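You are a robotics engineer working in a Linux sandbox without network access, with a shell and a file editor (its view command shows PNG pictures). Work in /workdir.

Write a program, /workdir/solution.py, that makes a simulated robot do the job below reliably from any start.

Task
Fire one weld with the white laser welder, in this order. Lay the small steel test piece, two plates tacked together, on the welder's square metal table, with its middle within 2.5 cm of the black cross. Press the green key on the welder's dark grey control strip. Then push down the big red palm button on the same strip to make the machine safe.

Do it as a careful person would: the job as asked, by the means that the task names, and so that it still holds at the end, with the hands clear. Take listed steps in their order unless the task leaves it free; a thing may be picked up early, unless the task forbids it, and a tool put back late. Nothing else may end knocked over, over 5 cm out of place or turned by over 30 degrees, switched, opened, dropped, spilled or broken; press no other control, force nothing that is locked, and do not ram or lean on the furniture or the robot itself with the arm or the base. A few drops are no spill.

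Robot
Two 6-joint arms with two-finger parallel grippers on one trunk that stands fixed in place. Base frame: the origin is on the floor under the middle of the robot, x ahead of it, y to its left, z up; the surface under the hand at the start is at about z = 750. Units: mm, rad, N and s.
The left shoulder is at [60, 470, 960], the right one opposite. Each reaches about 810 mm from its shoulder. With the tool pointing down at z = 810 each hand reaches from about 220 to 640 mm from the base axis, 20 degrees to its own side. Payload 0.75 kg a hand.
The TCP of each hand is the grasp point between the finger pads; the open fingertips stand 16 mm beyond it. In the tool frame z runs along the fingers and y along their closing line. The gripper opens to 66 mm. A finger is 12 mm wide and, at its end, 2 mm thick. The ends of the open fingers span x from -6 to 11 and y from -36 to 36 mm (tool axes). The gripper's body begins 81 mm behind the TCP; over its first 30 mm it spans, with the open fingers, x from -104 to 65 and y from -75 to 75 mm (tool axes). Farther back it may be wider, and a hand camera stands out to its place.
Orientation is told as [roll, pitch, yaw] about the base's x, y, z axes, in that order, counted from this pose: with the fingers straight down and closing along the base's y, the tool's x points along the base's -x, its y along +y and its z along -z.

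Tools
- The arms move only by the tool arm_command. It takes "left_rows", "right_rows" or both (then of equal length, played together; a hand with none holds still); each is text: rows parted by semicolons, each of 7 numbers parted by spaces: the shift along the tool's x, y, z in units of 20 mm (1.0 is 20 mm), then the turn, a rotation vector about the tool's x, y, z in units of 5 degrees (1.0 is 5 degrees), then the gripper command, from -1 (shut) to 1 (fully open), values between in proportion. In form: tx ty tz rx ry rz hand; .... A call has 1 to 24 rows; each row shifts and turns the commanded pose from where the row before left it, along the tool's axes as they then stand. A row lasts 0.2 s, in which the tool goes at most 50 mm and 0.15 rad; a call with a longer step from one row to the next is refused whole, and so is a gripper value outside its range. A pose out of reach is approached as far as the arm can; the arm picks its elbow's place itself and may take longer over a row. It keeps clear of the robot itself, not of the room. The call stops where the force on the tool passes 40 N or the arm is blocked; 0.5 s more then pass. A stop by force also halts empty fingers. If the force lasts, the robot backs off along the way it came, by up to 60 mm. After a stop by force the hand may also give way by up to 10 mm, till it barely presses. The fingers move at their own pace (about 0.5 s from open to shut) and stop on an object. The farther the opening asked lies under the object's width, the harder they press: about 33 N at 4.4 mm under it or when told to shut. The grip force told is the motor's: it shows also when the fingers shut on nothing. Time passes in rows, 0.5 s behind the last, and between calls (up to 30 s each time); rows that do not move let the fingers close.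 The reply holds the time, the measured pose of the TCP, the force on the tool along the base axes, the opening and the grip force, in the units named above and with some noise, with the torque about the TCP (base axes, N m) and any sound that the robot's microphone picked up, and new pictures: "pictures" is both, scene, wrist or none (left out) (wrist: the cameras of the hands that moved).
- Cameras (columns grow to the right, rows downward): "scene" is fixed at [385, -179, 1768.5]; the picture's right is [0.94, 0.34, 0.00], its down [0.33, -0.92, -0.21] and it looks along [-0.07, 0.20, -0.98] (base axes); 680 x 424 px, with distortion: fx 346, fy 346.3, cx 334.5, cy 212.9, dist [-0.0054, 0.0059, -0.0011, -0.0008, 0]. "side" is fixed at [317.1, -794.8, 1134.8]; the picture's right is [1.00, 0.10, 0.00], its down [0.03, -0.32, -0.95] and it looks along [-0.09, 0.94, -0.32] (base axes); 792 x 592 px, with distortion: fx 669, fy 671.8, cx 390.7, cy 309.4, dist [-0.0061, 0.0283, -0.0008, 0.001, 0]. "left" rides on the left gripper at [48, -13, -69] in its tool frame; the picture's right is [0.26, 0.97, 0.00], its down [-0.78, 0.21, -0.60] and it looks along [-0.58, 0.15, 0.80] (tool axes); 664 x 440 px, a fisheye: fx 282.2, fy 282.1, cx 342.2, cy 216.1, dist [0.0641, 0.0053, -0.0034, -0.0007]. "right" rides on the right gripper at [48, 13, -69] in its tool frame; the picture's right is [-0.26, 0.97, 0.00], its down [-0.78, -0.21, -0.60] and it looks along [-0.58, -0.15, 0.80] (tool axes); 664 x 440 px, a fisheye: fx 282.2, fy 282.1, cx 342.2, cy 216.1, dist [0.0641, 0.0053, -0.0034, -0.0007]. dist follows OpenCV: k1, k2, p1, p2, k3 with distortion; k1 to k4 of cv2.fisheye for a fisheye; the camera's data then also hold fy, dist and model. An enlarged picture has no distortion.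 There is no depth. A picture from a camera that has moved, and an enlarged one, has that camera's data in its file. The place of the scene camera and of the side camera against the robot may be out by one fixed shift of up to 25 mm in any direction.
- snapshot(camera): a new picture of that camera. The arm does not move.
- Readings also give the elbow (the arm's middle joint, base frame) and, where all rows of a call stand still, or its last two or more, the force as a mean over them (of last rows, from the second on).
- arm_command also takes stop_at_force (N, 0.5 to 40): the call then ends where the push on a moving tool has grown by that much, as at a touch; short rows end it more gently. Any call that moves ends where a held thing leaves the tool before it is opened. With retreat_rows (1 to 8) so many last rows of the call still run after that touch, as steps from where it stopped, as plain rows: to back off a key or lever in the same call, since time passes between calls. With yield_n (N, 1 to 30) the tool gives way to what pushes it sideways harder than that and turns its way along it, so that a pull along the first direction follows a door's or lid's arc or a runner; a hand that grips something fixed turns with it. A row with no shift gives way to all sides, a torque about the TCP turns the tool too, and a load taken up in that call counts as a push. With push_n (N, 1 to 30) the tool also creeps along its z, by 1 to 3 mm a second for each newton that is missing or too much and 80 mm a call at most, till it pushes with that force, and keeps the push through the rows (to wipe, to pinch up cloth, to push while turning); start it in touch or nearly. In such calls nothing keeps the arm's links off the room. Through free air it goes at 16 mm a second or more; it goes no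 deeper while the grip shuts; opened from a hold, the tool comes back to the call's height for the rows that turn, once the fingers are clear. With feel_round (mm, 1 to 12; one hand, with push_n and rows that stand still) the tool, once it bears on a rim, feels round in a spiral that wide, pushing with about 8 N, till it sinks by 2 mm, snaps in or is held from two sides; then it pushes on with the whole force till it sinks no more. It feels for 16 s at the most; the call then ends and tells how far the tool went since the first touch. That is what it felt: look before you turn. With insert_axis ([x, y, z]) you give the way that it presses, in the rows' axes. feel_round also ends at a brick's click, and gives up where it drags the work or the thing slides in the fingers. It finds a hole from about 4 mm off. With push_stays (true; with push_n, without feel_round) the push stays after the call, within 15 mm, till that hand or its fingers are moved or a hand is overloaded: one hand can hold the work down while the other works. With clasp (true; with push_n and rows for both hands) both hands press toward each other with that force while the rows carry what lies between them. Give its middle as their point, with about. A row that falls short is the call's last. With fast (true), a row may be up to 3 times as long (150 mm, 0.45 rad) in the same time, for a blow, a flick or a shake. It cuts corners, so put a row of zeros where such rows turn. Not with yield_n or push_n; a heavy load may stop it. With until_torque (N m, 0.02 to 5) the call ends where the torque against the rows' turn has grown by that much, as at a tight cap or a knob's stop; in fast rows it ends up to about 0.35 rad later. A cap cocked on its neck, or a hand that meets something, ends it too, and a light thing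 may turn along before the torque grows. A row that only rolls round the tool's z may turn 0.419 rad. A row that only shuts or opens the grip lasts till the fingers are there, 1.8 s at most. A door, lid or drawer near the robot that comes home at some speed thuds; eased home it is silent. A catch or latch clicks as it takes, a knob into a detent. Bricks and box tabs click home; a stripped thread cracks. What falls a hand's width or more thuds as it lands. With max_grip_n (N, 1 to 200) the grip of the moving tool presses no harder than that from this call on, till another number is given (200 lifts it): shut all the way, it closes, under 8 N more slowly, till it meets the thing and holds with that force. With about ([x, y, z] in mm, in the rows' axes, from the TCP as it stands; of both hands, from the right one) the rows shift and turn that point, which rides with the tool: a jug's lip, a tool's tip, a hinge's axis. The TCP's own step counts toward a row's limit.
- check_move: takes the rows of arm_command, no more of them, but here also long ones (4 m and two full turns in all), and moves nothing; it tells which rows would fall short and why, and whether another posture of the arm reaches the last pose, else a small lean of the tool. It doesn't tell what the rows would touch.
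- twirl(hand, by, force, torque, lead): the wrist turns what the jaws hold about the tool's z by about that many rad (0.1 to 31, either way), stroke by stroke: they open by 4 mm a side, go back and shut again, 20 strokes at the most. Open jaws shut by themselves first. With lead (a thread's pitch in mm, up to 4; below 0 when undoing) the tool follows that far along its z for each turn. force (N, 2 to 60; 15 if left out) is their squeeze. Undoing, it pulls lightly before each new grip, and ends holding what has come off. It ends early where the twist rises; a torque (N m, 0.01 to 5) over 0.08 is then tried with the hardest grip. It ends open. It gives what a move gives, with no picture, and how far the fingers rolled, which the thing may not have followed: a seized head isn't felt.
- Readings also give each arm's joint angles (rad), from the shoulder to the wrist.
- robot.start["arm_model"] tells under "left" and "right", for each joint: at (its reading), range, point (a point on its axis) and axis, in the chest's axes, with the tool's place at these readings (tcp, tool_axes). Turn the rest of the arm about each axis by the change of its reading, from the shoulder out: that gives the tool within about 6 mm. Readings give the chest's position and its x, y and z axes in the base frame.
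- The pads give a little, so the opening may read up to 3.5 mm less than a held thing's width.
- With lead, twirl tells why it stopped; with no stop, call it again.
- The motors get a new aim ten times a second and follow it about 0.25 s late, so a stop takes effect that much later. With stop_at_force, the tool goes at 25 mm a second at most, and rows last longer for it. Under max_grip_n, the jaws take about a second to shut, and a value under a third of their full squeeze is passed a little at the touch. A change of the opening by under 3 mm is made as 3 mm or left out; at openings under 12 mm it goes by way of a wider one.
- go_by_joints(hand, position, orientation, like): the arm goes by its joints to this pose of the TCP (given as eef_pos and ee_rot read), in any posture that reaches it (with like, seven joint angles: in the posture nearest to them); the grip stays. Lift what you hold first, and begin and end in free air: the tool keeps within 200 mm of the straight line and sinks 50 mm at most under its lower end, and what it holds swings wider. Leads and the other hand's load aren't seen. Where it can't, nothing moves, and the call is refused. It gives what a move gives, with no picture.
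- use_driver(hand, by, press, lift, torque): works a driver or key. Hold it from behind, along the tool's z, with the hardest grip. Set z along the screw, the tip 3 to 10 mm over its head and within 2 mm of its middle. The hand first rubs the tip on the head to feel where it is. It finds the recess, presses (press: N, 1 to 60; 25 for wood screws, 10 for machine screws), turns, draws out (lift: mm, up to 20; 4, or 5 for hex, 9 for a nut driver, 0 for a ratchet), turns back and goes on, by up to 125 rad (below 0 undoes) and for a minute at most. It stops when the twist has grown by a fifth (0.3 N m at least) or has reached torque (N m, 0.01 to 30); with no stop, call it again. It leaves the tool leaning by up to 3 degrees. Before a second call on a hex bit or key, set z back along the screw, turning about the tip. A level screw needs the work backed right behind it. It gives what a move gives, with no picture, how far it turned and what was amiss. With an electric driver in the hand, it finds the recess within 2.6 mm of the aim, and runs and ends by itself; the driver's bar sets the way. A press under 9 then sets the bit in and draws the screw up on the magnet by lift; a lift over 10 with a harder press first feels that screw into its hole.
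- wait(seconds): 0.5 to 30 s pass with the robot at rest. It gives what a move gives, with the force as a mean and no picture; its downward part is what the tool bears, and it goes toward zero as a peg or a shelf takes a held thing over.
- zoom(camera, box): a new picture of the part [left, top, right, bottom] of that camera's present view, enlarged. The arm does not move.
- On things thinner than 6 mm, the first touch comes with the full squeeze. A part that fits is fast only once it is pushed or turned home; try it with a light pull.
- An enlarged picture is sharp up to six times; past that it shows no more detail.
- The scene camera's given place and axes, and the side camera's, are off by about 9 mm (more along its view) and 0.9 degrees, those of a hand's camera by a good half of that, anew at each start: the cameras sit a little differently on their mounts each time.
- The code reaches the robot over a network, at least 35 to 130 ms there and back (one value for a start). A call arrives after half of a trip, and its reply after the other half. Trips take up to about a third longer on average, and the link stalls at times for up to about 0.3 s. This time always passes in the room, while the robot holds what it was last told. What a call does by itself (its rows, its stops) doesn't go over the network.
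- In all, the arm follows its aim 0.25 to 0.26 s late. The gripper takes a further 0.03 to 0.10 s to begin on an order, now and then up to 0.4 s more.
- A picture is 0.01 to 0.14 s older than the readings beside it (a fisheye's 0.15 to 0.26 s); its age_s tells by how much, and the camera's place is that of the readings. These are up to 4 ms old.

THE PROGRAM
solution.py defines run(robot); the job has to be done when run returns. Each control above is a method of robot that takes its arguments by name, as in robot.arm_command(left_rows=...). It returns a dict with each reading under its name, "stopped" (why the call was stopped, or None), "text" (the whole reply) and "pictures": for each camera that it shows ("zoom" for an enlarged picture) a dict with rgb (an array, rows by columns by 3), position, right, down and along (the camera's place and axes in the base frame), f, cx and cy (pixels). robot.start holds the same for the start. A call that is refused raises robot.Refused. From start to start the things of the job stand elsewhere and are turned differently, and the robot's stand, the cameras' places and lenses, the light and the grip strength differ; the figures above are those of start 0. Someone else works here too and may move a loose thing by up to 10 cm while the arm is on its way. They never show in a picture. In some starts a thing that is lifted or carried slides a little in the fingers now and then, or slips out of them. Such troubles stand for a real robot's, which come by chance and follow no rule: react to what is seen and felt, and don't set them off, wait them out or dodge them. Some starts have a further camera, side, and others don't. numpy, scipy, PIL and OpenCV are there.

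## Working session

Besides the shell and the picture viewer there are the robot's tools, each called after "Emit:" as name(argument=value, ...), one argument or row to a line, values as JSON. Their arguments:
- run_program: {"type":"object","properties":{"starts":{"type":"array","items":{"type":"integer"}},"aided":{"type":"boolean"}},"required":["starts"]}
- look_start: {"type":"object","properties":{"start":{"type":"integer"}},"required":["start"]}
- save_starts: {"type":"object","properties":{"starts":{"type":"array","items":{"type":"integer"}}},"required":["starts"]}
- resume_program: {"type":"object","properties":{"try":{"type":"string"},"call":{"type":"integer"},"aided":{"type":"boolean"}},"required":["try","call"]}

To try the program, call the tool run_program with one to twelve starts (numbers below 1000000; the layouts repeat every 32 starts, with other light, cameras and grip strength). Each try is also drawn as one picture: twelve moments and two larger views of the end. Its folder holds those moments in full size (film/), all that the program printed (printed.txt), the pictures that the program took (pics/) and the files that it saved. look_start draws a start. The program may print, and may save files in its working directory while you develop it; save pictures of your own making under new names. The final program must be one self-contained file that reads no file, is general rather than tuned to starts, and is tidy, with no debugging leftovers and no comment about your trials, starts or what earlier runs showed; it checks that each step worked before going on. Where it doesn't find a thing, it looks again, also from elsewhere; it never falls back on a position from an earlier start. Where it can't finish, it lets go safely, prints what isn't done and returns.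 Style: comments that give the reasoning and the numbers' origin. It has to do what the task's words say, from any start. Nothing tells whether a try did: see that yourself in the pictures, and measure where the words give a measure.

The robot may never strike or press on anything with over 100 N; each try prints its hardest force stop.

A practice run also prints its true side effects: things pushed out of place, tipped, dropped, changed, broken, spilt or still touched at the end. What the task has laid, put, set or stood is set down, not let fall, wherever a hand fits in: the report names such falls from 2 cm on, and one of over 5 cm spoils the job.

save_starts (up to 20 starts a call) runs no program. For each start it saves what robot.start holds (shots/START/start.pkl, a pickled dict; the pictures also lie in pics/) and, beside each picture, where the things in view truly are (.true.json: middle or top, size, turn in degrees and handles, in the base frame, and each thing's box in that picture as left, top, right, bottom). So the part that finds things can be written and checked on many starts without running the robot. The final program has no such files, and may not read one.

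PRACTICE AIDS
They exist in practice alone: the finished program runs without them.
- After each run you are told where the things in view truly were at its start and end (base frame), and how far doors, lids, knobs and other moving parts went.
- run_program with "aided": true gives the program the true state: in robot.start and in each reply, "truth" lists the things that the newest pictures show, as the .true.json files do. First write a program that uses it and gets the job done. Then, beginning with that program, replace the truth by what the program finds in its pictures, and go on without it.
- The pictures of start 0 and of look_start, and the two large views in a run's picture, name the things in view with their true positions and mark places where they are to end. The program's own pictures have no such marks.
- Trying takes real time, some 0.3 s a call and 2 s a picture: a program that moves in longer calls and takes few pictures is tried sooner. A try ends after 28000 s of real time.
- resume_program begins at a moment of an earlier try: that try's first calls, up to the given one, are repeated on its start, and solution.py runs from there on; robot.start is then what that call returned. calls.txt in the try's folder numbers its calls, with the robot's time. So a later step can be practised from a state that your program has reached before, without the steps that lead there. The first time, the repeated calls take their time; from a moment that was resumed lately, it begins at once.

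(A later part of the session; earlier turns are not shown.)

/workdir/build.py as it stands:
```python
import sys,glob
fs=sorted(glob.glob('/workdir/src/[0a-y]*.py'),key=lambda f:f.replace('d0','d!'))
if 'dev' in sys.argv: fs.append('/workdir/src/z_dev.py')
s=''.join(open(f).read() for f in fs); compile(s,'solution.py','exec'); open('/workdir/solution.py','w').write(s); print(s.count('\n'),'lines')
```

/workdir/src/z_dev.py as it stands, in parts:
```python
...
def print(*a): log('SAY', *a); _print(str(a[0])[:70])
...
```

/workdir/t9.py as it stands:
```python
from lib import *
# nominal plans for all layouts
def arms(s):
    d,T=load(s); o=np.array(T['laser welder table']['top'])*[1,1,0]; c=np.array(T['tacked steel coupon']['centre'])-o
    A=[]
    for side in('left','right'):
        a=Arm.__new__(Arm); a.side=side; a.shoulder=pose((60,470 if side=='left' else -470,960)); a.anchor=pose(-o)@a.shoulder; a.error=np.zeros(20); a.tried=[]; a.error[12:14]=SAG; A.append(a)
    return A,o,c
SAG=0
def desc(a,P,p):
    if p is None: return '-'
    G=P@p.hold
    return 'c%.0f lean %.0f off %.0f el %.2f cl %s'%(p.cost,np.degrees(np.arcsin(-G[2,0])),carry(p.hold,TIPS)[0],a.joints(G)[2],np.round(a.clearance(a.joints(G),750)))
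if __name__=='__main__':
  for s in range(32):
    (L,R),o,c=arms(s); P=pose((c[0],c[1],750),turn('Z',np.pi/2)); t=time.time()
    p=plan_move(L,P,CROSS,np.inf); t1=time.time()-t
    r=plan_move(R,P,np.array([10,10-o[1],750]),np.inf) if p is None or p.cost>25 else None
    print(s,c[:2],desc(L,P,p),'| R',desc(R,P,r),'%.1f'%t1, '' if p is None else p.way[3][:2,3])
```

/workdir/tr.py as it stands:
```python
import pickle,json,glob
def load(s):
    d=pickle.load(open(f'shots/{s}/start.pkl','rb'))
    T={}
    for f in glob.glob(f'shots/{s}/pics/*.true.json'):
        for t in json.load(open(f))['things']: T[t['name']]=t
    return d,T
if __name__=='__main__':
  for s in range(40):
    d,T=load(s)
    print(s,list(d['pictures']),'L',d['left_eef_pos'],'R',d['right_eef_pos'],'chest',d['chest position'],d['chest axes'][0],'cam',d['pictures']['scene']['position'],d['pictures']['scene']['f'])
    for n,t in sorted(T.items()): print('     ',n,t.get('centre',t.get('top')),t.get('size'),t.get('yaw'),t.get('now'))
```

Emit:
run_program(
  starts=[320,321,322,323,324,325,326,327,328,329,330,331],
)

```text
start 320: the program ran to its end; ended at 161 s after 78 calls; force stops 0; side effects: none; picture: runs/025_start320/film.png
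truly, at the start (base frame, mm): tacked steel coupon middle [447.0, 22.0, 754.0], turned -90.0 degrees; laser welder table top [470.0, 350.0, 790.0], turned -90.0 degrees; laser welder weld key middle [380.0, -70.0, 756.0], slid to -0.0 (shut 0.0, open 4.0); laser welder emergency stop middle [380.0, -350.0, 774.0], slid to 0.0 (shut 0.0, open 8.0); laser welder main switch middle [380.0, 50.0, 761.0], turned to 90.0 degrees (shut 0.0, open 90.0)
truly, at the end (base frame, mm): tacked steel coupon middle [463.0, 352.0, 794.0], turned -60.0 degrees; laser welder table top [470.0, 350.0, 790.0], turned -90.0 degrees; laser welder weld key middle [380.0, -70.0, 756.0], slid to -0.0 (shut 0.0, open 4.0); laser welder emergency stop middle [380.0, -350.0, 766.0], slid to 8.0 (shut 0.0, open 8.0); scanner turntable power switch middle [337.0, -642.0, 742.0], turned to -0.0 degrees (shut 0.0, open 50.0); laser welder main switch middle [380.0, 50.0, 761.0], turned to 90.0 degrees (shut 0.0, open 90.0)
truly, parts that move: laser welder weld key slides from 0 (shut) to 4 (open) mm: -0 at the start, -0 to 4 on the way, -0 at the end; laser welder emergency stop slides from 0 (shut) to 8 (open) mm: 0 at the start, 0 to 8 on the way, 8 at the end; laser welder main switch turns from 0 (shut) to 90 (open) degrees: 90 at the start, 90 to 90 on the way, 90 at the end; scanner turntable power switch turns from 0 (shut) to 50 (open) degrees: -0 at the start, -0 to -0 on the way, -0 at the end; scanner turntable platter turns from 0 (shut) to 360 (open) degrees: 0 at the start, 0 to 0 on the way, 0 at the end
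Done: the piece lies on the cross, one weld is fired, the machine is stopped.

start 321: the program ran to its end; ended at 224 s after 99 calls; force stops 0; side effects: none; picture: runs/025_start321/film.png
truly, at the start (base frame, mm): tacked steel coupon middle [573.0, 90.0, 754.0], turned -90.0 degrees; laser welder table top [420.0, 350.0, 790.0], turned -90.0 degrees; laser welder weld key middle [330.0, -70.0, 756.0], slid to -0.0 (shut 0.0, open 4.0); laser welder emergency stop middle [330.0, -350.0, 774.0], slid to 0.0 (shut 0.0, open 8.0); laser welder main switch middle [330.0, 50.0, 761.0], turned to 90.0 degrees (shut 0.0, open 90.0)
truly, at the end (base frame, mm): tacked steel coupon middle [426.0, 352.0, 794.0], turned -66.0 degrees; laser welder table top [420.0, 350.0, 790.0], turned -90.0 degrees; laser welder weld key middle [330.0, -70.0, 756.0], slid to -0.0 (shut 0.0, open 4.0); laser welder emergency stop middle [330.0, -350.0, 766.0], slid to 8.0 (shut 0.0, open 8.0); laser welder main switch middle [330.0, 50.0, 761.0], turned to 90.0 degrees (shut 0.0, open 90.0); scanner turntable power switch middle [287.0, -642.0, 742.0], turned to -0.0 degrees (shut 0.0, open 50.0)
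truly, parts that move: laser welder weld key slides from 0 (shut) to 4 (open) mm: -0 at the start, -0 to 4 on the way, -0 at the end; laser welder emergency stop slides from 0 (shut) to 8 (open) mm: 0 at the start, 0 to 8 on the way, 8 at the end; laser welder main switch turns from 0 (shut) to 90 (open) degrees: 90 at the start, 90 to 90 on the way, 90 at the end; scanner turntable power switch turns from 0 (shut) to 50 (open) degrees: -0 at the start, -0 to -0 on the way, -0 at the end; scanner turntable platter turns from 0 (shut) to 360 (open) degrees: 0 at the start, 0 to 0 on the way, 0 at the end
Done: the piece lies on the cross, one weld is fired, the machine is stopped.

start 322: the program ran to its end; ended at 180 s after 83 calls; force stops 0; side effects: none; picture: runs/025_start322/film.png
truly, at the start (base frame, mm): tacked steel coupon middle [450.0, 105.0, 754.0], turned -90.0 degrees; laser welder table top [470.0, 350.0, 790.0], turned -90.0 degrees; laser welder weld key middle [380.0, -70.0, 756.0], slid to -0.0 (shut 0.0, open 4.0); laser welder emergency stop middle [380.0, -350.0, 774.0], slid to 0.0 (shut 0.0, open 8.0); laser welder main switch middle [380.0, 50.0, 761.0], turned to 90.0 degrees (shut 0.0, open 90.0)
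truly, at the end (base frame, mm): tacked steel coupon middle [467.0, 350.0, 794.0], turned -101.0 degrees; laser welder table top [470.0, 350.0, 790.0], turned -90.0 degrees; laser welder weld key middle [380.0, -70.0, 756.0], slid to -0.0 (shut 0.0, open 4.0); laser welder emergency stop middle [380.0, -350.0, 766.0], slid to 8.0 (shut 0.0, open 8.0); scanner turntable power switch middle [337.0, -642.0, 742.0], turned to -0.0 degrees (shut 0.0, open 50.0); laser welder main switch middle [380.0, 50.0, 761.0], turned to 90.0 degrees (shut 0.0, open 90.0); scanner turntable platter middle [470.0, -730.0, 782.0], turned to 0.0 degrees (shut 0.0, open 360.0)
truly, parts that move: laser welder weld key slides from 0 (shut) to 4 (open) mm: -0 at the start, -0 to 4 on the way, -0 at the end; laser welder emergency stop slides from 0 (shut) to 8 (open) mm: 0 at the start, 0 to 8 on the way, 8 at the end; laser welder main switch turns from 0 (shut) to 90 (open) degrees: 90 at the start, 90 to 90 on the way, 90 at the end; scanner turntable power switch turns from 0 (shut) to 50 (open) degrees: -0 at the start, -0 to -0 on the way, -0 at the end; scanner turntable platter turns from 0 (shut) to 360 (open) degrees: 0 at the start, 0 to 0 on the way, 0 at the end
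Trying again: the piece is not where it was
Done: the piece lies on the cross, one weld is fired, the machine is stopped.

start 323: the program ran to its end; ended at 294 s after 119 calls; force stops 0; side effects: none; picture: runs/025_start323/film.png
truly, at the start (base frame, mm): tacked steel coupon middle [452.0, 20.0, 754.0], turned -90.0 degrees; laser welder table top [420.0, 400.0, 790.0], turned -90.0 degrees; laser welder weld key middle [330.0, -20.0, 756.0], slid to -0.0 (shut 0.0, open 4.0); laser welder emergency stop middle [330.0, -300.0, 774.0], slid to 0.0 (shut 0.0, open 8.0); laser welder main switch middle [330.0, 100.0, 761.0], turned to 90.0 degrees (shut 0.0, open 90.0)
truly, at the end (base frame, mm): tacked steel coupon middle [423.0, 401.0, 794.0], turned -60.0 degrees; laser welder table top [420.0, 400.0, 790.0], turned -90.0 degrees; laser welder weld key middle [330.0, -20.0, 756.0], slid to -0.0 (shut 0.0, open 4.0); laser welder emergency stop middle [330.0, -300.0, 766.0], slid to 8.0 (shut 0.0, open 8.0); laser welder main switch middle [330.0, 100.0, 761.0], turned to 90.0 degrees (shut 0.0, open 90.0); scanner turntable power switch middle [287.0, -592.0, 742.0], turned to -0.0 degrees (shut 0.0, open 50.0)
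truly, parts that move: laser welder weld key slides from 0 (shut) to 4 (open) mm: -0 at the start, -0 to 4 on the way, -0 at the end; laser welder emergency stop slides from 0 (shut) to 8 (open) mm: 0 at the start, 0 to 8 on the way, 8 at the end; laser welder main switch turns from 0 (shut) to 90 (open) degrees: 90 at the start, 90 to 90 on the way, 90 at the end; scanner turntable power switch turns from 0 (shut) to 50 (open) degrees: -0 at the start, -0 to -0 on the way, -0 at the end; scanner turntable platter turns from 0 (shut) to 360 (open) degrees: 0 at the start, 0 to 0 on the way, 0 at the end
Trying again: stopped in row 5 (left hand): the held thing left the tool; the commanded pose is now the measured one
Trying again: stopped in row 4 (left hand): the held thing left the tool; the commanded pose is now the measured one
Trying again: the piece is not where it was
Done: the piece lies on the cross, one weld is fired, the machine is stopped.

start 324: the program ran to its end; ended at 153 s after 77 calls; force stops 0; side effects: none; picture: runs/025_start324/film.png
truly, at the start (base frame, mm): tacked steel coupon middle [397.0, 58.0, 754.0], turned -90.0 degrees; laser welder table top [420.0, 350.0, 790.0], turned -90.0 degrees; laser welder weld key middle [330.0, -70.0, 756.0], slid to -0.0 (shut 0.0, open 4.0); laser welder emergency stop middle [330.0, -350.0, 774.0], slid to 0.0 (shut 0.0, open 8.0); laser welder main switch middle [330.0, 50.0, 761.0], turned to 90.0 degrees (shut 0.0, open 90.0)
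truly, at the end (base frame, mm): tacked steel coupon middle [416.0, 348.0, 794.0], turned -60.0 degrees; laser welder table top [420.0, 350.0, 790.0], turned -90.0 degrees; laser welder weld key middle [330.0, -70.0, 756.0], slid to -0.0 (shut 0.0, open 4.0); laser welder emergency stop middle [330.0, -350.0, 766.0], slid to 8.0 (shut 0.0, open 8.0); laser welder main switch middle [330.0, 50.0, 761.0], turned to 90.0 degrees (shut 0.0, open 90.0); scanner turntable power switch middle [287.0, -642.0, 742.0], turned to -0.0 degrees (shut 0.0, open 50.0); scanner turntable platter middle [420.0, -730.0, 782.0], turned to 0.0 degrees (shut 0.0, open 360.0)
truly, parts that move: laser welder weld key slides from 0 (shut) to 4 (open) mm: -0 at the start, -0 to 4 on the way, -0 at the end; laser welder emergency stop slides from 0 (shut) to 8 (open) mm: 0 at the start, 0 to 8 on the way, 8 at the end; laser welder main switch turns from 0 (shut) to 90 (open) degrees: 90 at the start, 90 to 90 on the way, 90 at the end; scanner turntable power switch turns from 0 (shut) to 50 (open) degrees: -0 at the start, -0 to -0 on the way, -0 at the end; scanner turntable platter turns from 0 (shut) to 360 (open) degrees: 0 at the start, 0 to 0 on the way, 0 at the end
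Done: the piece lies on the cross, one weld is fired, the machine is stopped.

start 325: the program ran to its end; ended at 216 s after 100 calls; force stops 0; side effects: none; picture: runs/025_start325/film.png
truly, at the start (base frame, mm): tacked steel coupon middle [493.0, 30.0, 754.0], turned -90.0 degrees; laser welder table top [370.0, 300.0, 790.0], turned -90.0 degrees; laser welder weld key middle [280.0, -120.0, 756.0], slid to -0.0 (shut 0.0, open 4.0); laser welder emergency stop middle [280.0, -400.0, 774.0], slid to 0.0 (shut 0.0, open 8.0); laser welder main switch middle [280.0, 0.0, 761.0], turned to 90.0 degrees (shut 0.0, open 90.0); scanner turntable power switch middle [237.0, -692.0, 742.0], turned to -0.0 degrees (shut 0.0, open 50.0)
truly, at the end (base frame, mm): tacked steel coupon middle [369.0, 300.0, 794.0], turned -51.0 degrees; laser welder table top [370.0, 300.0, 790.0], turned -90.0 degrees; laser welder weld key middle [280.0, -120.0, 756.0], slid to -0.0 (shut 0.0, open 4.0); laser welder emergency stop middle [280.0, -400.0, 766.0], slid to 8.0 (shut 0.0, open 8.0); scanner turntable power switch middle [237.0, -692.0, 742.0], turned to -0.0 degrees (shut 0.0, open 50.0); laser welder main switch middle [280.0, 0.0, 761.0], turned to 90.0 degrees (shut 0.0, open 90.0); scanner turntable platter middle [370.0, -780.0, 782.0], turned to 0.0 degrees (shut 0.0, open 360.0)
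truly, parts that move: laser welder weld key slides from 0 (shut) to 4 (open) mm: -0 at the start, -0 to 4 on the way, -0 at the end; laser welder emergency stop slides from 0 (shut) to 8 (open) mm: 0 at the start, 0 to 8 on the way, 8 at the end; laser welder main switch turns from 0 (shut) to 90 (open) degrees: 90 at the start, 90 to 90 on the way, 90 at the end; scanner turntable power switch turns from 0 (shut) to 50 (open) degrees: -0 at the start, -0 to -0 on the way, -0 at the end; scanner turntable platter turns from 0 (shut) to 360 (open) degrees: 0 at the start, 0 to 0 on the way, 0 at the end
Done: the piece lies on the cross, one weld is fired, the machine is stopped.

start 326: the program ran to its end; ended at 163 s after 79 calls; force stops 0; side effects: none; picture: runs/025_start326/film.png
truly, at the start (base frame, mm): tacked steel coupon middle [456.0, 37.0, 754.0], turned -90.0 degrees; laser welder table top [420.0, 350.0, 790.0], turned -90.0 degrees; laser welder weld key middle [330.0, -70.0, 756.0], slid to -0.0 (shut 0.0, open 4.0); laser welder emergency stop middle [330.0, -350.0, 774.0], slid to 0.0 (shut 0.0, open 8.0); laser welder main switch middle [330.0, 50.0, 761.0], turned to 90.0 degrees (shut 0.0, open 90.0)
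truly, at the end (base frame, mm): tacked steel coupon middle [423.0, 352.0, 794.0], turned -62.0 degrees; laser welder table top [420.0, 350.0, 790.0], turned -90.0 degrees; laser welder weld key middle [330.0, -70.0, 756.0], slid to -0.0 (shut 0.0, open 4.0); laser welder emergency stop middle [330.0, -350.0, 766.0], slid to 8.0 (shut 0.0, open 8.0); scanner turntable power switch middle [287.0, -642.0, 742.0], turned to -0.0 degrees (shut 0.0, open 50.0); laser welder main switch middle [330.0, 50.0, 761.0], turned to 90.0 degrees (shut 0.0, open 90.0)
truly, parts that move: laser welder weld key slides from 0 (shut) to 4 (open) mm: -0 at the start, -0 to 4 on the way, -0 at the end; laser welder emergency stop slides from 0 (shut) to 8 (open) mm: 0 at the start, 0 to 8 on the way, 8 at the end; laser welder main switch turns from 0 (shut) to 90 (open) degrees: 90 at the start, 90 to 90 on the way, 90 at the end; scanner turntable power switch turns from 0 (shut) to 50 (open) degrees: -0 at the start, -0 to -0 on the way, -0 at the end; scanner turntable platter turns from 0 (shut) to 360 (open) degrees: 0 at the start, 0 to 0 on the way, 0 at the end
Done: the piece lies on the cross, one weld is fired, the machine is stopped.

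start 327: the program ran to its end; ended at 180 s after 91 calls; force stops 0; side effects: none; picture: runs/025_start327/film.png
truly, at the start (base frame, mm): tacked steel coupon middle [456.0, 132.0, 754.0], turned -90.0 degrees; laser welder table top [470.0, 350.0, 790.0], turned -90.0 degrees; laser welder weld key middle [380.0, -70.0, 756.0], slid to -0.0 (shut 0.0, open 4.0); laser welder emergency stop middle [380.0, -350.0, 774.0], slid to 0.0 (shut 0.0, open 8.0); laser welder main switch middle [380.0, 50.0, 761.0], turned to 90.0 degrees (shut 0.0, open 90.0)
truly, at the end (base frame, mm): tacked steel coupon middle [473.0, 349.0, 794.0], turned -55.0 degrees; laser welder table top [470.0, 350.0, 790.0], turned -90.0 degrees; laser welder weld key middle [380.0, -70.0, 756.0], slid to -0.0 (shut 0.0, open 4.0); laser welder emergency stop middle [380.0, -350.0, 766.0], slid to 8.0 (shut 0.0, open 8.0); scanner turntable power switch middle [337.0, -642.0, 742.0], turned to -0.0 degrees (shut 0.0, open 50.0); laser welder main switch middle [380.0, 50.0, 761.0], turned to 90.0 degrees (shut 0.0, open 90.0); scanner turntable platter middle [470.0, -730.0, 782.0], turned to 0.0 degrees (shut 0.0, open 360.0)
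truly, parts that move: laser welder weld key slides from 0 (shut) to 4 (open) mm: -0 at the start, -0 to 4 on the way, -0 at the end; laser welder emergency stop slides from 0 (shut) to 8 (open) mm: 0 at the start, 0 to 8 on the way, 8 at the end; laser welder main switch turns from 0 (shut) to 90 (open) degrees: 90 at the start, 90 to 90 on the way, 90 at the end; scanner turntable power switch turns from 0 (shut) to 50 (open) degrees: -0 at the start, -0 to -0 on the way, -0 at the end; scanner turntable platter turns from 0 (shut) to 360 (open) degrees: 0 at the start, 0 to 0 on the way, 0 at the end
Trying again: stopped in row 5 (left hand): the held thing left the tool; the commanded pose is now the measured one
Done: the piece lies on the cross, one weld is fired, the machine is stopped.

start 328: the program ran to its end; ended at 190 s after 87 calls; force stops 0; side effects: none; picture: runs/025_start328/film.png
truly, at the start (base frame, mm): tacked steel coupon middle [458.0, 42.0, 754.0], turned -90.0 degrees; laser welder table top [420.0, 350.0, 790.0], turned -90.0 degrees; laser welder weld key middle [330.0, -70.0, 756.0], slid to -0.0 (shut 0.0, open 4.0); laser welder emergency stop middle [330.0, -350.0, 774.0], slid to 0.0 (shut 0.0, open 8.0); laser welder main switch middle [330.0, 50.0, 761.0], turned to 90.0 degrees (shut 0.0, open 90.0)
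truly, at the end (base frame, mm): tacked steel coupon middle [430.0, 347.0, 794.0], turned -41.0 degrees; laser welder table top [420.0, 350.0, 790.0], turned -90.0 degrees; laser welder weld key middle [330.0, -70.0, 756.0], slid to -0.0 (shut 0.0, open 4.0); laser welder emergency stop middle [330.0, -350.0, 766.0], slid to 8.0 (shut 0.0, open 8.0); laser welder main switch middle [330.0, 50.0, 761.0], turned to 90.0 degrees (shut 0.0, open 90.0); scanner turntable power switch middle [287.0, -642.0, 742.0], turned to -0.0 degrees (shut 0.0, open 50.0); scanner turntable platter middle [420.0, -730.0, 782.0], turned to 0.0 degrees (shut 0.0, open 360.0)
truly, parts that move: laser welder weld key slides from 0 (shut) to 4 (open) mm: -0 at the start, -0 to 4 on the way, -0 at the end; laser welder emergency stop slides from 0 (shut) to 8 (open) mm: 0 at the start, 0 to 8 on the way, 8 at the end; laser welder main switch turns from 0 (shut) to 90 (open) degrees: 90 at the start, 90 to 90 on the way, 90 at the end; scanner turntable power switch turns from 0 (shut) to 50 (open) degrees: -0 at the start, -0 to -0 on the way, -0 at the end; scanner turntable platter turns from 0 (shut) to 360 (open) degrees: 0 at the start, 0 to 0 on the way, 0 at the end
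Trying again: stopped in row 9 (left hand): the held thing left the tool; the commanded pose is now the measured one
Done: the piece lies on the cross, one weld is fired, the machine is stopped.

start 329: the program ran to its end; ended at 173 s after 79 calls; force stops 0; side effects: none; picture: runs/025_start329/film.png
truly, at the start (base frame, mm): tacked steel coupon middle [509.0, 21.0, 754.0], turned -90.0 degrees; laser welder table top [420.0, 350.0, 790.0], turned -90.0 degrees; laser welder weld key middle [330.0, -70.0, 756.0], slid to -0.0 (shut 0.0, open 4.0); laser welder emergency stop middle [330.0, -350.0, 774.0], slid to 0.0 (shut 0.0, open 8.0); laser welder main switch middle [330.0, 50.0, 761.0], turned to 90.0 degrees (shut 0.0, open 90.0)
truly, at the end (base frame, mm): tacked steel coupon middle [420.0, 350.0, 794.0], turned -60.0 degrees; laser welder table top [420.0, 350.0, 790.0], turned -90.0 degrees; laser welder weld key middle [330.0, -70.0, 756.0], slid to -0.0 (shut 0.0, open 4.0); laser welder emergency stop middle [330.0, -350.0, 766.0], slid to 8.0 (shut 0.0, open 8.0); laser welder main switch middle [330.0, 50.0, 761.0], turned to 90.0 degrees (shut 0.0, open 90.0); scanner turntable power switch middle [287.0, -642.0, 742.0], turned to -0.0 degrees (shut 0.0, open 50.0); scanner turntable platter middle [420.0, -730.0, 782.0], turned to 0.0 degrees (shut 0.0, open 360.0)
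truly, parts that move: laser welder weld key slides from 0 (shut) to 4 (open) mm: -0 at the start, -0 to 4 on the way, -0 at the end; laser welder emergency stop slides from 0 (shut) to 8 (open) mm: 0 at the start, 0 to 8 on the way, 8 at the end; laser welder main switch turns from 0 (shut) to 90 (open) degrees: 90 at the start, 90 to 90 on the way, 90 at the end; scanner turntable power switch turns from 0 (shut) to 50 (open) degrees: -0 at the start, -0 to -0 on the way, -0 at the end; scanner turntable platter turns from 0 (shut) to 360 (open) degrees: 0 at the start, 0 to 0 on the way, 0 at the end
Done: the piece lies on the cross, one weld is fired, the machine is stopped.

start 330: the program ran to its end; ended at 179 s after 85 calls; force stops 0; side effects: none; picture: runs/025_start330/film.png
truly, at the start (base frame, mm): tacked steel coupon middle [377.0, 19.0, 754.0], turned -90.0 degrees; laser welder table top [370.0, 400.0, 790.0], turned -90.0 degrees; laser welder weld key middle [280.0, -20.0, 756.0], slid to -0.0 (shut 0.0, open 4.0); laser welder emergency stop middle [280.0, -300.0, 774.0], slid to 0.0 (shut 0.0, open 8.0); laser welder main switch middle [280.0, 100.0, 761.0], turned to 90.0 degrees (shut 0.0, open 90.0)
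truly, at the end (base frame, mm): tacked steel coupon middle [373.0, 398.0, 794.0], turned -131.0 degrees; laser welder table top [370.0, 400.0, 790.0], turned -90.0 degrees; laser welder weld key middle [280.0, -20.0, 756.0], slid to -0.0 (shut 0.0, open 4.0); laser welder emergency stop middle [280.0, -300.0, 766.0], slid to 8.0 (shut 0.0, open 8.0); laser welder main switch middle [280.0, 100.0, 761.0], turned to 90.0 degrees (shut 0.0, open 90.0); scanner turntable power switch middle [237.0, -592.0, 742.0], turned to -0.0 degrees (shut 0.0, open 50.0); scanner turntable platter middle [370.0, -680.0, 782.0], turned to 0.0 degrees (shut 0.0, open 360.0)
truly, parts that move: laser welder weld key slides from 0 (shut) to 4 (open) mm: -0 at the start, -0 to 4 on the way, -0 at the end; laser welder emergency stop slides from 0 (shut) to 8 (open) mm: 0 at the start, 0 to 8 on the way, 8 at the end; laser welder main switch turns from 0 (shut) to 90 (open) degrees: 90 at the start, 90 to 90 on the way, 90 at the end; scanner turntable power switch turns from 0 (shut) to 50 (open) degrees: -0 at the start, -0 to -0 on the way, -0 at the end; scanner turntable platter turns from 0 (shut) to 360 (open) degrees: 0 at the start, 0 to 0 on the way, 0 at the end
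Trying again: the piece is not where it was
Done: the piece lies on the cross, one weld is fired, the machine is stopped.

start 331: the program ran to its end; ended at 289 s after 119 calls; force stops 0; side effects: none; picture: runs/025_start331/film.png
truly, at the start (base frame, mm): tacked steel coupon middle [470.0, -57.0, 754.0], turned -90.0 degrees; laser welder table top [370.0, 300.0, 790.0], turned -90.0 degrees; laser welder weld key middle [280.0, -120.0, 756.0], slid to -0.0 (shut 0.0, open 4.0); laser welder emergency stop middle [280.0, -400.0, 774.0], slid to 0.0 (shut 0.0, open 8.0); laser welder main switch middle [280.0, 0.0, 761.0], turned to 90.0 degrees (shut 0.0, open 90.0)
truly, at the end (base frame, mm): tacked steel coupon middle [372.0, 302.0, 794.0], turned -27.0 degrees; laser welder table top [370.0, 300.0, 790.0], turned -90.0 degrees; laser welder weld key middle [280.0, -120.0, 756.0], slid to -0.0 (shut 0.0, open 4.0); laser welder emergency stop middle [280.0, -400.0, 766.0], slid to 8.0 (shut 0.0, open 8.0); scanner turntable power switch middle [237.0, -692.0, 742.0], turned to -0.0 degrees (shut 0.0, open 50.0); laser welder main switch middle [280.0, 0.0, 761.0], turned to 90.0 degrees (shut 0.0, open 90.0); scanner turntable platter middle [370.0, -780.0, 782.0], turned to 0.0 degrees (shut 0.0, open 360.0)
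truly, parts that move: laser welder weld key slides from 0 (shut) to 4 (open) mm: -0 at the start, -0 to 4 on the way, -0 at the end; laser welder emergency stop slides from 0 (shut) to 8 (open) mm: 0 at the start, 0 to 8 on the way, 8 at the end; laser welder main switch turns from 0 (shut) to 90 (open) degrees: 90 at the start, 90 to 90 on the way, 90 at the end; scanner turntable power switch turns from 0 (shut) to 50 (open) degrees: -0 at the start, -0 to -0 on the way, -0 at the end; scanner turntable platter turns from 0 (shut) to 360 (open) degrees: 0 at the start, 0 to 0 on the way, 0 at the end
Trying again: the piece is not where it was
Trying again: stopped in row 4 (left hand): the held thing left the tool; the commanded pose is now the measured one
Done: the piece lies on the cross, one weld is fired, the machine is stopped.
```

View /workdir/runs/025_start323/film.png

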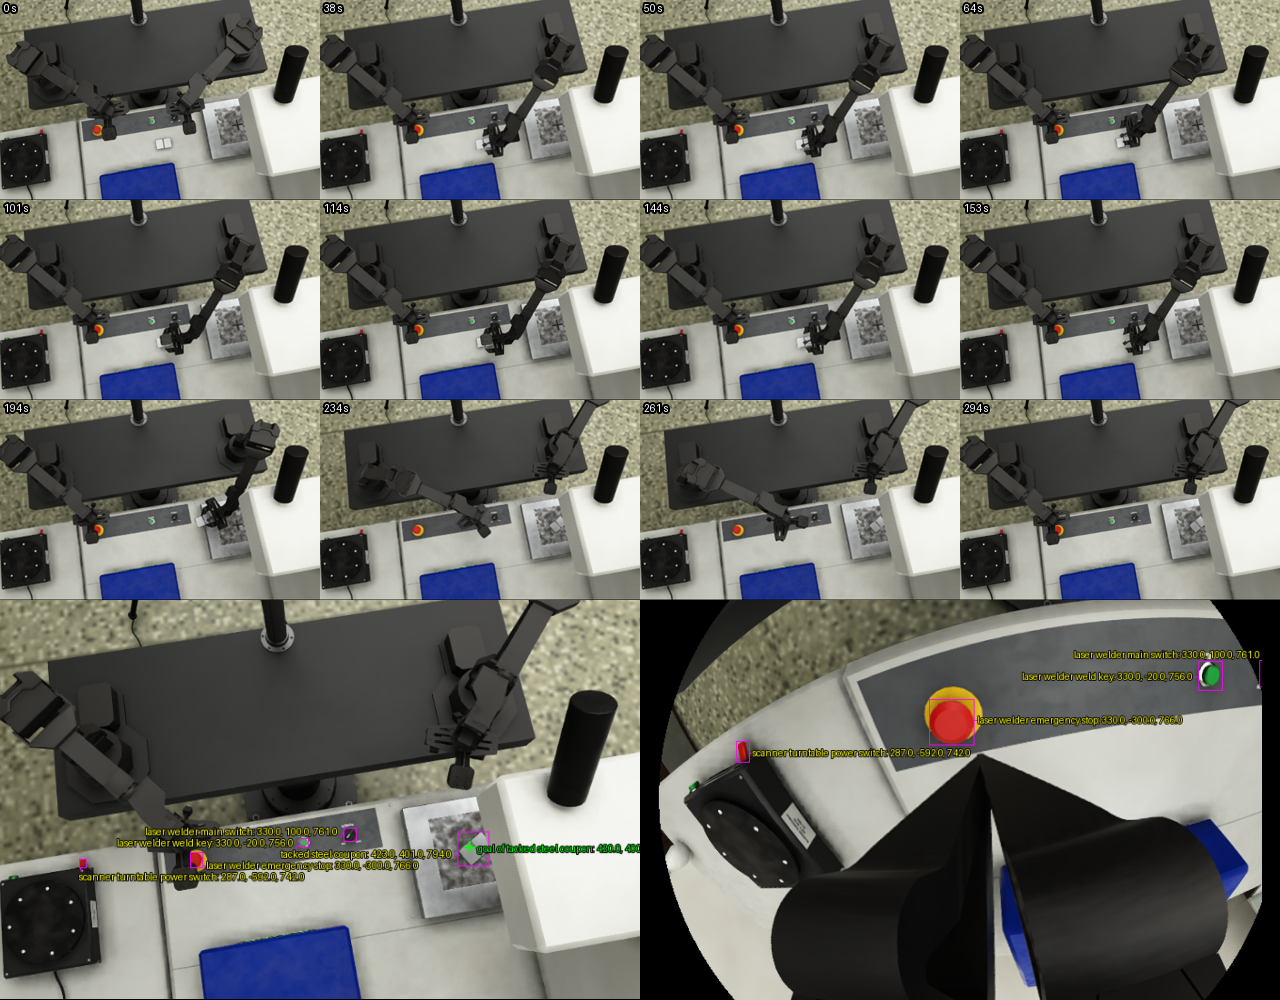

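```bash
cd /workdir && cat exp_drop.py; cat st.py; cat lg.sh; cat ed.py; ls runs | tail -40
```

```text
_pp0 = Job.pick_and_place
def _pp(s, plan):
    if getattr(s, 'dropped', 0): return _pp0(s, plan)
    x = round(s.robot.start['pictures']['scene']['position'][0]); D = _D[min(_D, key=lambda k: abs(k - x))]
    arm, hold = plan.arm, plan.hold
    s.come_down(plan, OPEN); arm.set_grip(0)
    poses = [T for A, B in zip(plan.way, plan.way[1:-1]) for T in tool_line(A, B, int(apart(A, B) / 2 + 1))]
    edge = lambda T: -gaps(T[None, :3, 3] * (1, 1, 0) + (0, 0, 400), OBSTACLES[1:2])[0]
    k = next(i for i, T in enumerate(poses) if edge(T) > D)
    arm.glide(plan.way[0] @ hold); arm.glide(*[T @ hold for T in poses[k % 8:k + 1:8]])
    s.dropped = arm.holding
    arm.set_grip(OPEN); log('DROP', D)
    arm.glide(*[T @ hold for T in poses[k::8]]); arm.set_grip(0)
    raise Trouble('dropped %d' % D)
Job.pick_and_place = _pp
Job.fire_weld = Job.make_safe = lambda s: True
_ps0 = Job.persist
Job.persist = lambda s, a, n: _ps0(s, a, min(n, 5))
_D = {630: -18, -56: -10, 452: -4, -32: 60}
import sys,glob,re,numpy as np
num=lambda s:[float(x) for x in re.findall(r'-?\d+\.?\d*',s)]
for r in sorted(sum([glob.glob('runs/%s*'%a) for a in sys.argv[1:]],[])):
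    try: L=open(r+'/log.txt').read().split('\n')
    except OSError: continue
    touch=[num(l)[0] for l in L if 'TOUCH' in l]; looks=[l.split() for l in L if 'LOOK' in l]
    bad=[l[1] for l in looks if l[2]=='False']; sh=min((float(l[4]),l[1]) for l in looks if l[2]=='True')
    F=max((np.linalg.norm(num(re.search(r' F (\[.*?\])',l)[1])),l.split()[0],l.split()[4][:14],re.search(r'el(\d\.\d+)',l)[1]) for l in L if ' F [' in l)
    cl=[np.array(num(re.search(r'tips (\[.*?\])',l)[1])) for l in L if 'click' in l and 'tips' in l]
    cl=[c-min(([-90,-420,757.6],[-90,-700,782]),key=lambda k:abs(k[1]-c[1])) for c in cl]
    w=''.join(l.split()[2][0] for l in L if 'DISPLAY' in l); un=[l.split()[1] for l in L if 'UNCONF' in l]
    jump=max([(np.linalg.norm(num(re.search(r'\[.*?\]',' '.join(l))[0])),l[1]) for l in looks[3:]]+[(0,'')])
    print(r[5:].replace('_start',':'),'T',*touch,'| share %.2f@%s'%sh,'bad',*bad,'unc',*un,'jump %.0f@%s'%jump,'| F %.0f@%s %s %s'%F,'|',*['(%.0f,%.0f)'%(np.hypot(*c[:2]),c[2]) for c in cl],w)
#!/bin/bash
# lg.sh run from to
grep -v "^  File\|^    [a-z_]\|^ *~\|^ *\^" runs/$1/log.txt | sed -n "${2:-1},${3:-999}p" | sed "s/creep<touch_down/td/; s/\[('weld key', /key /; s/), ('emergency stop', / red /; s/follow<//; s/creep<//; s/  */ /g; s/\[ /[/g; s/tips //" | grep -v " look<" | cut -c1-150
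def sub(f,a,b,new):
    s=open(f).read(); i=s.index(a); j=s.index(b,i) if b else len(s); open(f,'w').write(s[:i]+new+s[j:])
def rep(f,a,b):
    s=open(f).read(); assert a in s,(f,a); open(f,'w').write(s.replace(a,b))
015_start8
016_start21
016_start31
017_start31
017_start5
018_start22
018_start26
019_start11
019_start30
021_start11
021_start197
021_start20
021_start215
021_start22
021_start23
021_start24
021_start25
021_start29
021_start75
022_start17
022_start18
022_start27
022_start7
023_start17
023_start18
023_start7
024_start18
024_start7
025_start320
025_start321
025_start322
025_start323
025_start324
025_start325
025_start326
025_start327
025_start328
025_start329
025_start330
025_start331
```

```bash
cd /workdir && for r in 023_start18 023_start7; do echo == $r; grep -n "DROP\|SAY\|PIECE\|TRUTH" runs/$r/log.txt | cut -c1-140 | head -20; n=$(grep -n DROP runs/$r/log.txt | head -1 | cut -d: -f1); sed -n "$((n-2)),$((n+6))p" runs/$r/log.txt | cut -c1-170; head -3 runs/$r/calls.txt | cut -c1-150; done
```

```text
== 023_start18
5:   TRUTH [-107. -242.  754.] -90.0 [('weld key', -0.0), ('emergency stop', 0.0)]
13:   PIECE (([-107.6, -242. ,  750. ]), 90.0)
17:   TRUTH [-107. -242.  754.] -90.0 [('weld key', -0.0), ('emergency stop', 0.0)]
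22:   TRUTH [-107. -242.  754.] -90.0 [('weld key', -0.0), ('emergency stop', 0.0)]
43:DROP -4
47:SAY Trying again: dropped -4
49:   TRUTH [ -79. -196.  774.] -90.0 [('weld key', -0.0), ('emergency stop', 0.0)]
52:   TRUTH [ -79. -196.  774.] -90.0 [('weld key', -0.0), ('emergency stop', 0.0)]
54:   PIECE None
56:   TRUTH [ -79. -196.  774.] -90.0 [('weld key', -0.0), ('emergency stop', 0.0)]
59:   TRUTH [ -79. -196.  774.] -90.0 [('weld key', -0.0), ('emergency stop', 0.0)]
63:   PIECE None
65:   TRUTH [ -79. -196.  774.] -90.0 [('weld key', -0.0), ('emergency stop', 0.0)]
68:   TRUTH [ -79. -196.  774.] -90.0 [('weld key', -0.0), ('emergency stop', 0.0)]
71:   PIECE None
73:   TRUTH [ -79. -196.  774.] -90.0 [('weld key', -0.0), ('emergency stop', 0.0)]
76:   TRUTH [ -79. -196.  774.] -90.0 [('weld key', -0.0), ('emergency stop', 0.0)]
79:   PIECE None
81:   TRUTH [ -79. -196.  774.] -90.0 [('weld key', -0.0), ('emergency stop', 0.0)]
84:   TRUTH [ -79. -196.  774.] -90.0 [('weld key', -0.0), ('emergency stop', 0.0)]
23 t 47.1 l follow<glide tips [ -73.  -165.2  814.2] lead [  2 -60   8   6  -4  -3] F [18.1, -19.6, -7.7] w 49.8 el1.19 
24 t 48.8 l set_grip<_pp tips [ -72.1 -165.3  817.2] lead [  1 -55   9   5  -6  -2] F [12.6, -14.6, -6.6] w 65.8 el1.19 
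DROP -4
25 t 54.4 l follow<glide tips [ -2.9  -2.3 812.8] lead [ -2 -46   3   8  -2  -4] F [17.7, -10.2, -4.9] w 65.8 el1.53 
26 t 55.2 l follow<glide tips [ -2.9  -2.3 812.7] lead [ -2 -46   2   8   0  -5] F [18.6, -10.0, -5.8] w 65.8 el1.53 
27 t 57.2 l set_grip<_pp tips [ -2.8  -2.2 812.7] lead [ -3 -46   2   9   0 -10] F [7.2, -3.5, -6.1] w 0.0 el1.53 
SAY Trying again: dropped -4
28 t 59.3 l set_grip<let_go tips [ -2.8  -2.2 812.8] lead [ -3 -46   2   9   0 -10] F [7.2, -3.7, -6.4] w 65.7 el1.53 
   TRUTH [ -79. -196.  774.] -90.0 [('weld key', -0.0), ('emergency stop', 0.0)]
1 3.8 s go_by_joints
2 6.9 s arm_command
3 8.0 s arm_command
== 023_start7
5:   TRUTH [ -14. -218.  754.] -90.0 [('weld key', -0.0), ('emergency stop', 0.0)]
12:   PIECE (([ -13.6, -217.3,  750. ]), 90.7)
16:   TRUTH [ -14. -218.  754.] -90.0 [('weld key', -0.0), ('emergency stop', 0.0)]
21:   TRUTH [ -14. -218.  754.] -90.0 [('weld key', -0.0), ('emergency stop', 0.0)]
38:DROP -18
42:SAY Trying again: dropped -18
44:   TRUTH [ -83. -197.  775.] -44.0 [('weld key', -0.0), ('emergency stop', 0.0)]
47:   TRUTH [ -83. -197.  775.] -44.0 [('weld key', -0.0), ('emergency stop', 0.0)]
49:   PIECE (([ -89.4, -193.4,  750. ]), 136.6)
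53:   TRUTH [ -83. -197.  775.] -44.0 [('weld key', -0.0), ('emergency stop', 0.0)]
58:   TRUTH [ -83. -197.  775.] -44.0 [('weld key', -0.0), ('emergency stop', 0.0)]
63:   TRUTH [ -83. -197.  775.] -44.0 [('weld key', -0.0), ('emergency stop', 0.0)]
65:SAY Trying again: the piece is not where it was
66:   TRUTH [ -83. -197.  775.] -44.0 [('weld key', -0.0), ('emergency stop', 0.0)]
69:   TRUTH [ -83. -197.  775.] -44.0 [('weld key', -0.0), ('emergency stop', 0.0)]
71:   PIECE None
73:   TRUTH [ -83. -197.  775.] -44.0 [('weld key', -0.0), ('emergency stop', 0.0)]
76:   TRUTH [ -83. -197.  775.] -44.0 [('weld key', -0.0), ('emergency stop', 0.0)]
79:   PIECE None
81:   TRUTH [ -83. -197.  775.] -44.0 [('weld key', -0.0), ('emergency stop', 0.0)]
19 t 41.9 l follow<glide tips [ -70.9 -177.7  815.2] lead [  3 -44  -4   2  -1  -7] F [14.6, -9.0, -8.5] w 50.0 el1.93 
20 t 43.7 l set_grip<_pp tips [ -69.3 -178.2  818.2] lead [  3 -38  -2  -2  -1  -3] F [11.1, -7.5, -6.7] w 65.9 el1.93 
DROP -18
21 t 49.1 l follow<glide tips [-37.9   0.3 818.1] lead [  15   72 -135   41   50  -40] F [-12.5, 0.2, 1.4] w 65.9 el2.19 
22 t 50.9 l follow<glide tips [ -6.7  -0.2 817.2] lead [  5  -4 -11  -4   7   6] F [-12.6, 0.0, 0.7] w 65.9 el2.07 
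23 t 52.9 l set_grip<_pp tips [ -6.3   0.1 817.2] lead [ 2 -7 -8 -2  1  3] F [-6.6, 1.2, 4.0] w 0.0 el2.06 
SAY Trying again: dropped -18
24 t 54.8 l set_grip<let_go tips [ -6.4   0.8 816.8] lead [  3  -6  -9 -10   4   8] F [-12.2, 0.7, 1.8] w 65.9 el2.06 
   TRUTH [ -83. -197.  775.] -44.0 [('weld key', -0.0), ('emergency stop', 0.0)]
1 4.0 s go_by_joints
2 7.0 s arm_command
3 8.0 s arm_command
```

```bash
cd /workdir && python3 - <<'EOF'
import pickle
for s in (18,7,17):
    d=pickle.load(open(f'shots/{s}/start.pkl','rb')); print(s,d['arm_model']['left']['point'][1], d['arm_model']['right']['point'][1])
EOF
cat > exp_resume.py <<'EOF'

_run1 = run
def run(robot):
    d = dict(robot.start)
    d.update(robot.arm_command(left_rows='0 0 0 0 0 0 1', right_rows='0 0 0 0 0 0 1', pictures='both'))
    d.setdefault('arm_model', {'left': {'point': [0, [60, 470, 0]]}, 'right': {'point': [0, [60, -470, 0]]}})
    class W:
        start = d; Refused = robot.Refused
        def __getattr__(s, n): return getattr(robot, n)
    _run1(W())
EOF
python3 build.py dev && cat exp_resume.py >> solution.py
```

```text
18 [60.0, 470.0, 0.0] [60.0, -470.0, 0.0]
7 [60.0, 470.0, 0.0] [60.0, -470.0, 0.0]
17 [60.0, 470.0, 0.0] [60.0, -470.0, 0.0]
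1395 lines
```

Emit:
resume_program(
  try="023_start18",
  call=28,
  aided=true,
)

```text
start 18: the program ran to its end; ended at 221 s after 76 calls; force stops 0; side effects: none; picture: runs/026_start18/film.png
truly, at the start (base frame, mm): tacked steel coupon middle [413.0, 108.0, 754.0], turned -90.0 degrees; laser welder table top [520.0, 350.0, 790.0], turned -90.0 degrees; laser welder weld key middle [430.0, -70.0, 756.0], slid to -0.0 (shut 0.0, open 4.0); laser welder emergency stop middle [430.0, -350.0, 774.0], slid to 0.0 (shut 0.0, open 8.0); laser welder main switch middle [430.0, 50.0, 761.0], turned to 90.0 degrees (shut 0.0, open 90.0)
truly, at the end (base frame, mm): tacked steel coupon middle [519.0, 354.0, 794.0], turned -60.0 degrees; laser welder table top [520.0, 350.0, 790.0], turned -90.0 degrees; laser welder weld key middle [430.0, -70.0, 756.0], slid to -0.0 (shut 0.0, open 4.0); laser welder emergency stop middle [430.0, -350.0, 766.0], slid to 8.0 (shut 0.0, open 8.0); scanner turntable power switch middle [387.0, -642.0, 742.0], turned to -0.0 degrees (shut 0.0, open 50.0); laser welder main switch middle [430.0, 50.0, 761.0], turned to 90.0 degrees (shut 0.0, open 90.0); scanner turntable platter middle [520.0, -730.0, 782.0], turned to 0.0 degrees (shut 0.0, open 360.0)
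truly, parts that move: laser welder weld key slides from 0 (shut) to 4 (open) mm: -0 at the start, -0 to 4 on the way, -0 at the end; laser welder emergency stop slides from 0 (shut) to 8 (open) mm: 0 at the start, 0 to 8 on the way, 8 at the end; laser welder main switch turns from 0 (shut) to 90 (open) degrees: 90 at the start, 90 to 90 on the way, 90 at the end; scanner turntable power switch turns from 0 (shut) to 50 (open) degrees: -0 at the start, -0 to -0 on the way, -0 at the end; scanner turntable platter turns from 0 (shut) to 360 (open) degrees: 0 at the start, 0 to 0 on the way, 0 at the end
Done: the piece lies on the cross, one weld is fired, the machine is s
```

Emit:
resume_program(
  try="023_start7",
  call=24,
  aided=true,
)

```text
start 7: the program ran to its end; ended at 511 s after 133 calls; force stops 0; side effects: none; picture: runs/027_start7/film.png
truly, at the start (base frame, mm): tacked steel coupon middle [456.0, 132.0, 754.0], turned -90.0 degrees; laser welder table top [470.0, 350.0, 790.0], turned -90.0 degrees; laser welder weld key middle [380.0, -70.0, 756.0], slid to -0.0 (shut 0.0, open 4.0); laser welder emergency stop middle [380.0, -350.0, 774.0], slid to 0.0 (shut 0.0, open 8.0); laser welder main switch middle [380.0, 50.0, 761.0], turned to 90.0 degrees (shut 0.0, open 90.0)
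truly, at the end (base frame, mm): tacked steel coupon middle [387.0, 153.0, 775.0], turned -44.0 degrees; laser welder table top [470.0, 350.0, 790.0], turned -90.0 degrees; laser welder weld key middle [380.0, -70.0, 756.0], slid to -0.0 (shut 0.0, open 4.0); laser welder emergency stop middle [380.0, -350.0, 774.0], slid to 0.0 (shut 0.0, open 8.0); scanner turntable power switch middle [337.0, -642.0, 742.0], turned to -0.0 degrees (shut 0.0, open 50.0); laser welder main switch middle [380.0, 50.0, 761.0], turned to 90.0 degrees (shut 0.0, open 90.0)
truly, parts that move: laser welder weld key slides from 0 (shut) to 4 (open) mm: -0 at the start, -0 to -0 on the way, -0 at the end; laser welder emergency stop slides from 0 (shut) to 8 (open) mm: 0 at the start, 0 to 0 on the way, 0 at the end; laser welder main switch turns from 0 (shut) to 90 (open) degrees: 90 at the start, 90 to 90 on the way, 90 at the end; scanner turntable power switch turns from 0 (shut) to 50 (open) degrees: -0 at the start, -0 to -0 on the way, -0 at the end
Trying again: the piece is not where it was
Trying again: the piece is not where it was
Trying again: the piece is not where it was
Trying again: the piece is not where it was
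Trying again: the piece is not where it was
Trying again: the piece is not where it was
Trying again: the piece is not where it was
Trying again: the piece is not where it was
Trying again: the piece is not where it was
Trying again: the piece is not where it was
Trying again: the piece is not where it was
Trying again: the piece is not where it was
Trying again: the piece is not where it was
Trying again: the piece is not where it was
Trying again: the piece is not where it was
Trying again: the piece is not where it was
Not done: lay the piece on the cross, fire the weld, push the red butt
```

```bash
cd /workdir && cat lib.py | head -30; cat t34.py | head -40; grep "match\|PIECE\|PLAN\|LOOK\|UNCONF" runs/027_start7/log.txt | cut -c1-130 | head -24
```

```text
import sys,time,glob
def rep(f,a,b):
    s=open(f).read(); assert a in s,(f,a); open(f,"w").write(s.replace(a,b))
for _f in sorted(glob.glob('/workdir/src/[a-y]*.py'),key=lambda f:f.replace('d0','d!')): exec(compile(open(_f).read(),_f,'exec'))
from tr import *; from mont import *
np.set_printoptions(precision=1,suppress=True,linewidth=200)
class Fake:
    def __init__(s,d): s.start=d
def draw(v,cam=None,parts=None,piece=None):
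    cam=v.camera if cam is None else cam; parts=parts or PARTS
    im=v.lens['rgb'][...,::-1].copy(); im[v.usable==0]=im[v.usable==0]//4*3+np.uint8([0,0,30])
    e=Edges(v,cam,parts); t,ok=e.match(cam,3); uv=v.pixels(cam,e.points); ok&=np.linalg.norm(t-uv,axis=1)<1.5
    for u,k in zip(uv,ok): cv2.circle(im,(int(u[0]+.5),int(u[1]+.5)),1,(0,255,0) if k else (0,0,255),-1)
    if piece is not None:
        for u in v.pixels(cam,outline(carry(piece,PIECE_SOLID[1::2]),cam[:3,3])[0][::8]): cv2.circle(im,(int(u[0]+.5),int(u[1]+.5)),1,(255,0,255),-1)
    return im
from t9 import *
A={}
for s in range(32):
    (L,R),o,c=arms(s); A.setdefault(tuple(o[:2]),[L,[]])[1].append(c[:2])
V=pickle.load(open('runs/023_start18/views.pkl','rb')); lens,cam,us,pc,st=V[8]; v=View(lens); v.usable=us; mount=st[1]
G=np.array([(x,y,support(np.array([x,y]))+7) for x in range(-135,260,15) for y in range(-480,60,15)],float)
G=G[gaps(G+[0,0,1],STANDING[1:])>25]; G=G[(G[:,2]>790)|(gaps(G,STANDING[:1])>25)]
C=G[:,None]+corners((-30,0,30),(-42,0,42),[0])
def cover(T):
    cam=T@mount; ok=v.sees(v.pixels(cam,C)).all(1); d=cam[:3,3]-G; n=np.linalg.norm(d,axis=1)
    ok&=~behind_table(C.reshape(-1,3),cam[:3,3]).reshape(C.shape[:2]).any(1)|(gaps(G,STANDING[:1])<46)&(cam[1,3]<-160)
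    return ok&(d[:,2]/n>.55)&(n<450)
W=np.array([sum((np.linalg.norm(G[:,:2]-c,axis=1)<105)*(G[:,2]<790)+.5*((G[:,2]>790)&(G[:,0]<60)) for c in cs) for L,cs in A.values()])
def feas(T): return np.array([min(L.clearance(L.joints(T)))>20 and L.joints(T)[2]>.85 for L,cs in A.values()])
def total(S): 
    n=sum(np.outer(feas(T),cover(T)) for T in S); return (W*(n>0)).sum()/W.sum(),(W*(n>1)).sum()/W.sum(),np.round((W*(n>0)).sum(1)/W.sum(1)*100)
print(list(A)); print('now',total(SURVEY),[feas(T).sum() for T in SURVEY])
K=[]
for p in itertools.product(range(-190,61,30),range(-330,-119,35),(880,930,980),(-.9,-.6,-.3,0,.3,.6),(-.4,-.2,0,.2,.4)):
    T=tool_pose(np.array(p[:3]),*p[3:]); c=cover(T)
    if (W*c).sum()/W.sum()>.15:
        f=feas(T)
        if f.sum()>=6: K.append((p,np.outer(f,c),f.sum()))
S=[K[0]]*4
val=lambda n:(W*(1-.2**n)).sum()
for it in range(12):
    rest=sum(k[1].astype(int) for j,k in enumerate(S) if j!=it%4); S[it%4]=max(K,key=lambda k:val(rest+k[1]))
print([(k[0],k[2],round((W*k[1]).sum()/W.sum(),2)) for k in S],total([tool_pose(np.array(k[0][:3]),*k[0][3:]) for k in S]))
   LOOK 0 True 278 0.97 [-25.5  -6.7   1.7] [0.1 1.2 1.2] tips [-115.8 -666.4  917.6]
   LOOK 1 True 281 0.96 [ 0.1  0.  -0.1] [0. 0. 0.] tips [-116.  -666.6  917.2]
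   LOOK 2 True 197 0.69 [-21.3  -0.1  -1.1] [1.9 0.7 3. ] tips [-14.6   2.3 817.1]
      match scene 0.68 (([ -89.1, -193.1,  750. ]), 136.6)
      match scene 0.68 (([ -83.6, -197.2,  770. ]), 136.6)
      match scene 0.71 (([ -85.9, -194.5,  772. ]), 135.3)
      match 0 0.34 (([ 205.6, -565.6,  750. ]), 103.2)
      match 2 0.31 (([-25.9,  -1.2, 750. ]), 85.3)
   PIECE (([ -85.9, -194.5,  772. ]), 135.3)
   PLAN left cost 29.1 lean 2.0 z [ 0. -0. -1.] off 0.0 spin 9.6 via [0. 0.] el 1.60 [66.  2.]
   LOOK 4 True 127 0.79 [14.   6.   0.9] [-1.5  2.  -1.3] tips [ -70.  -189.5  836.5]
   UNCONFIRMED 4
   UNCONFIRMED 5
   LOOK 6 True 152 0.74 [ 0.1 -0.2 -0.1] [-0. -0. -0.] tips [ -69.9 -189.7  836.4]
      match 6 0.32 (([233.5, 100.1, 750. ]), 99.5)
      match 6 0.33 (([ -82. , -195.7,  770. ]), 125.2)
      match 6 0.39 (([ -84.9, -193.4,  772. ]), 125.7)
      match scene 0.42 (([-148.9, -194. ,  750. ]), 135.2)
      match scene 0.38 (([ -81.6, -116.6,  790. ]), 135.5)
      match scene 0.40 (([-141. , -198.7,  770. ]), 138.4)
      match scene 0.37 (([-143.3, -198. ,  771.3]), 137.8)
   PIECE None
   LOOK 8 True 144 0.74 [ 0.8 -0.9  1. ] [-0.3 -0.4 -0.3] tips [-100.2 -225.3  980.2]
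      match 8 0.54 (([ -76., -193.,  750.]), 125.9)
```

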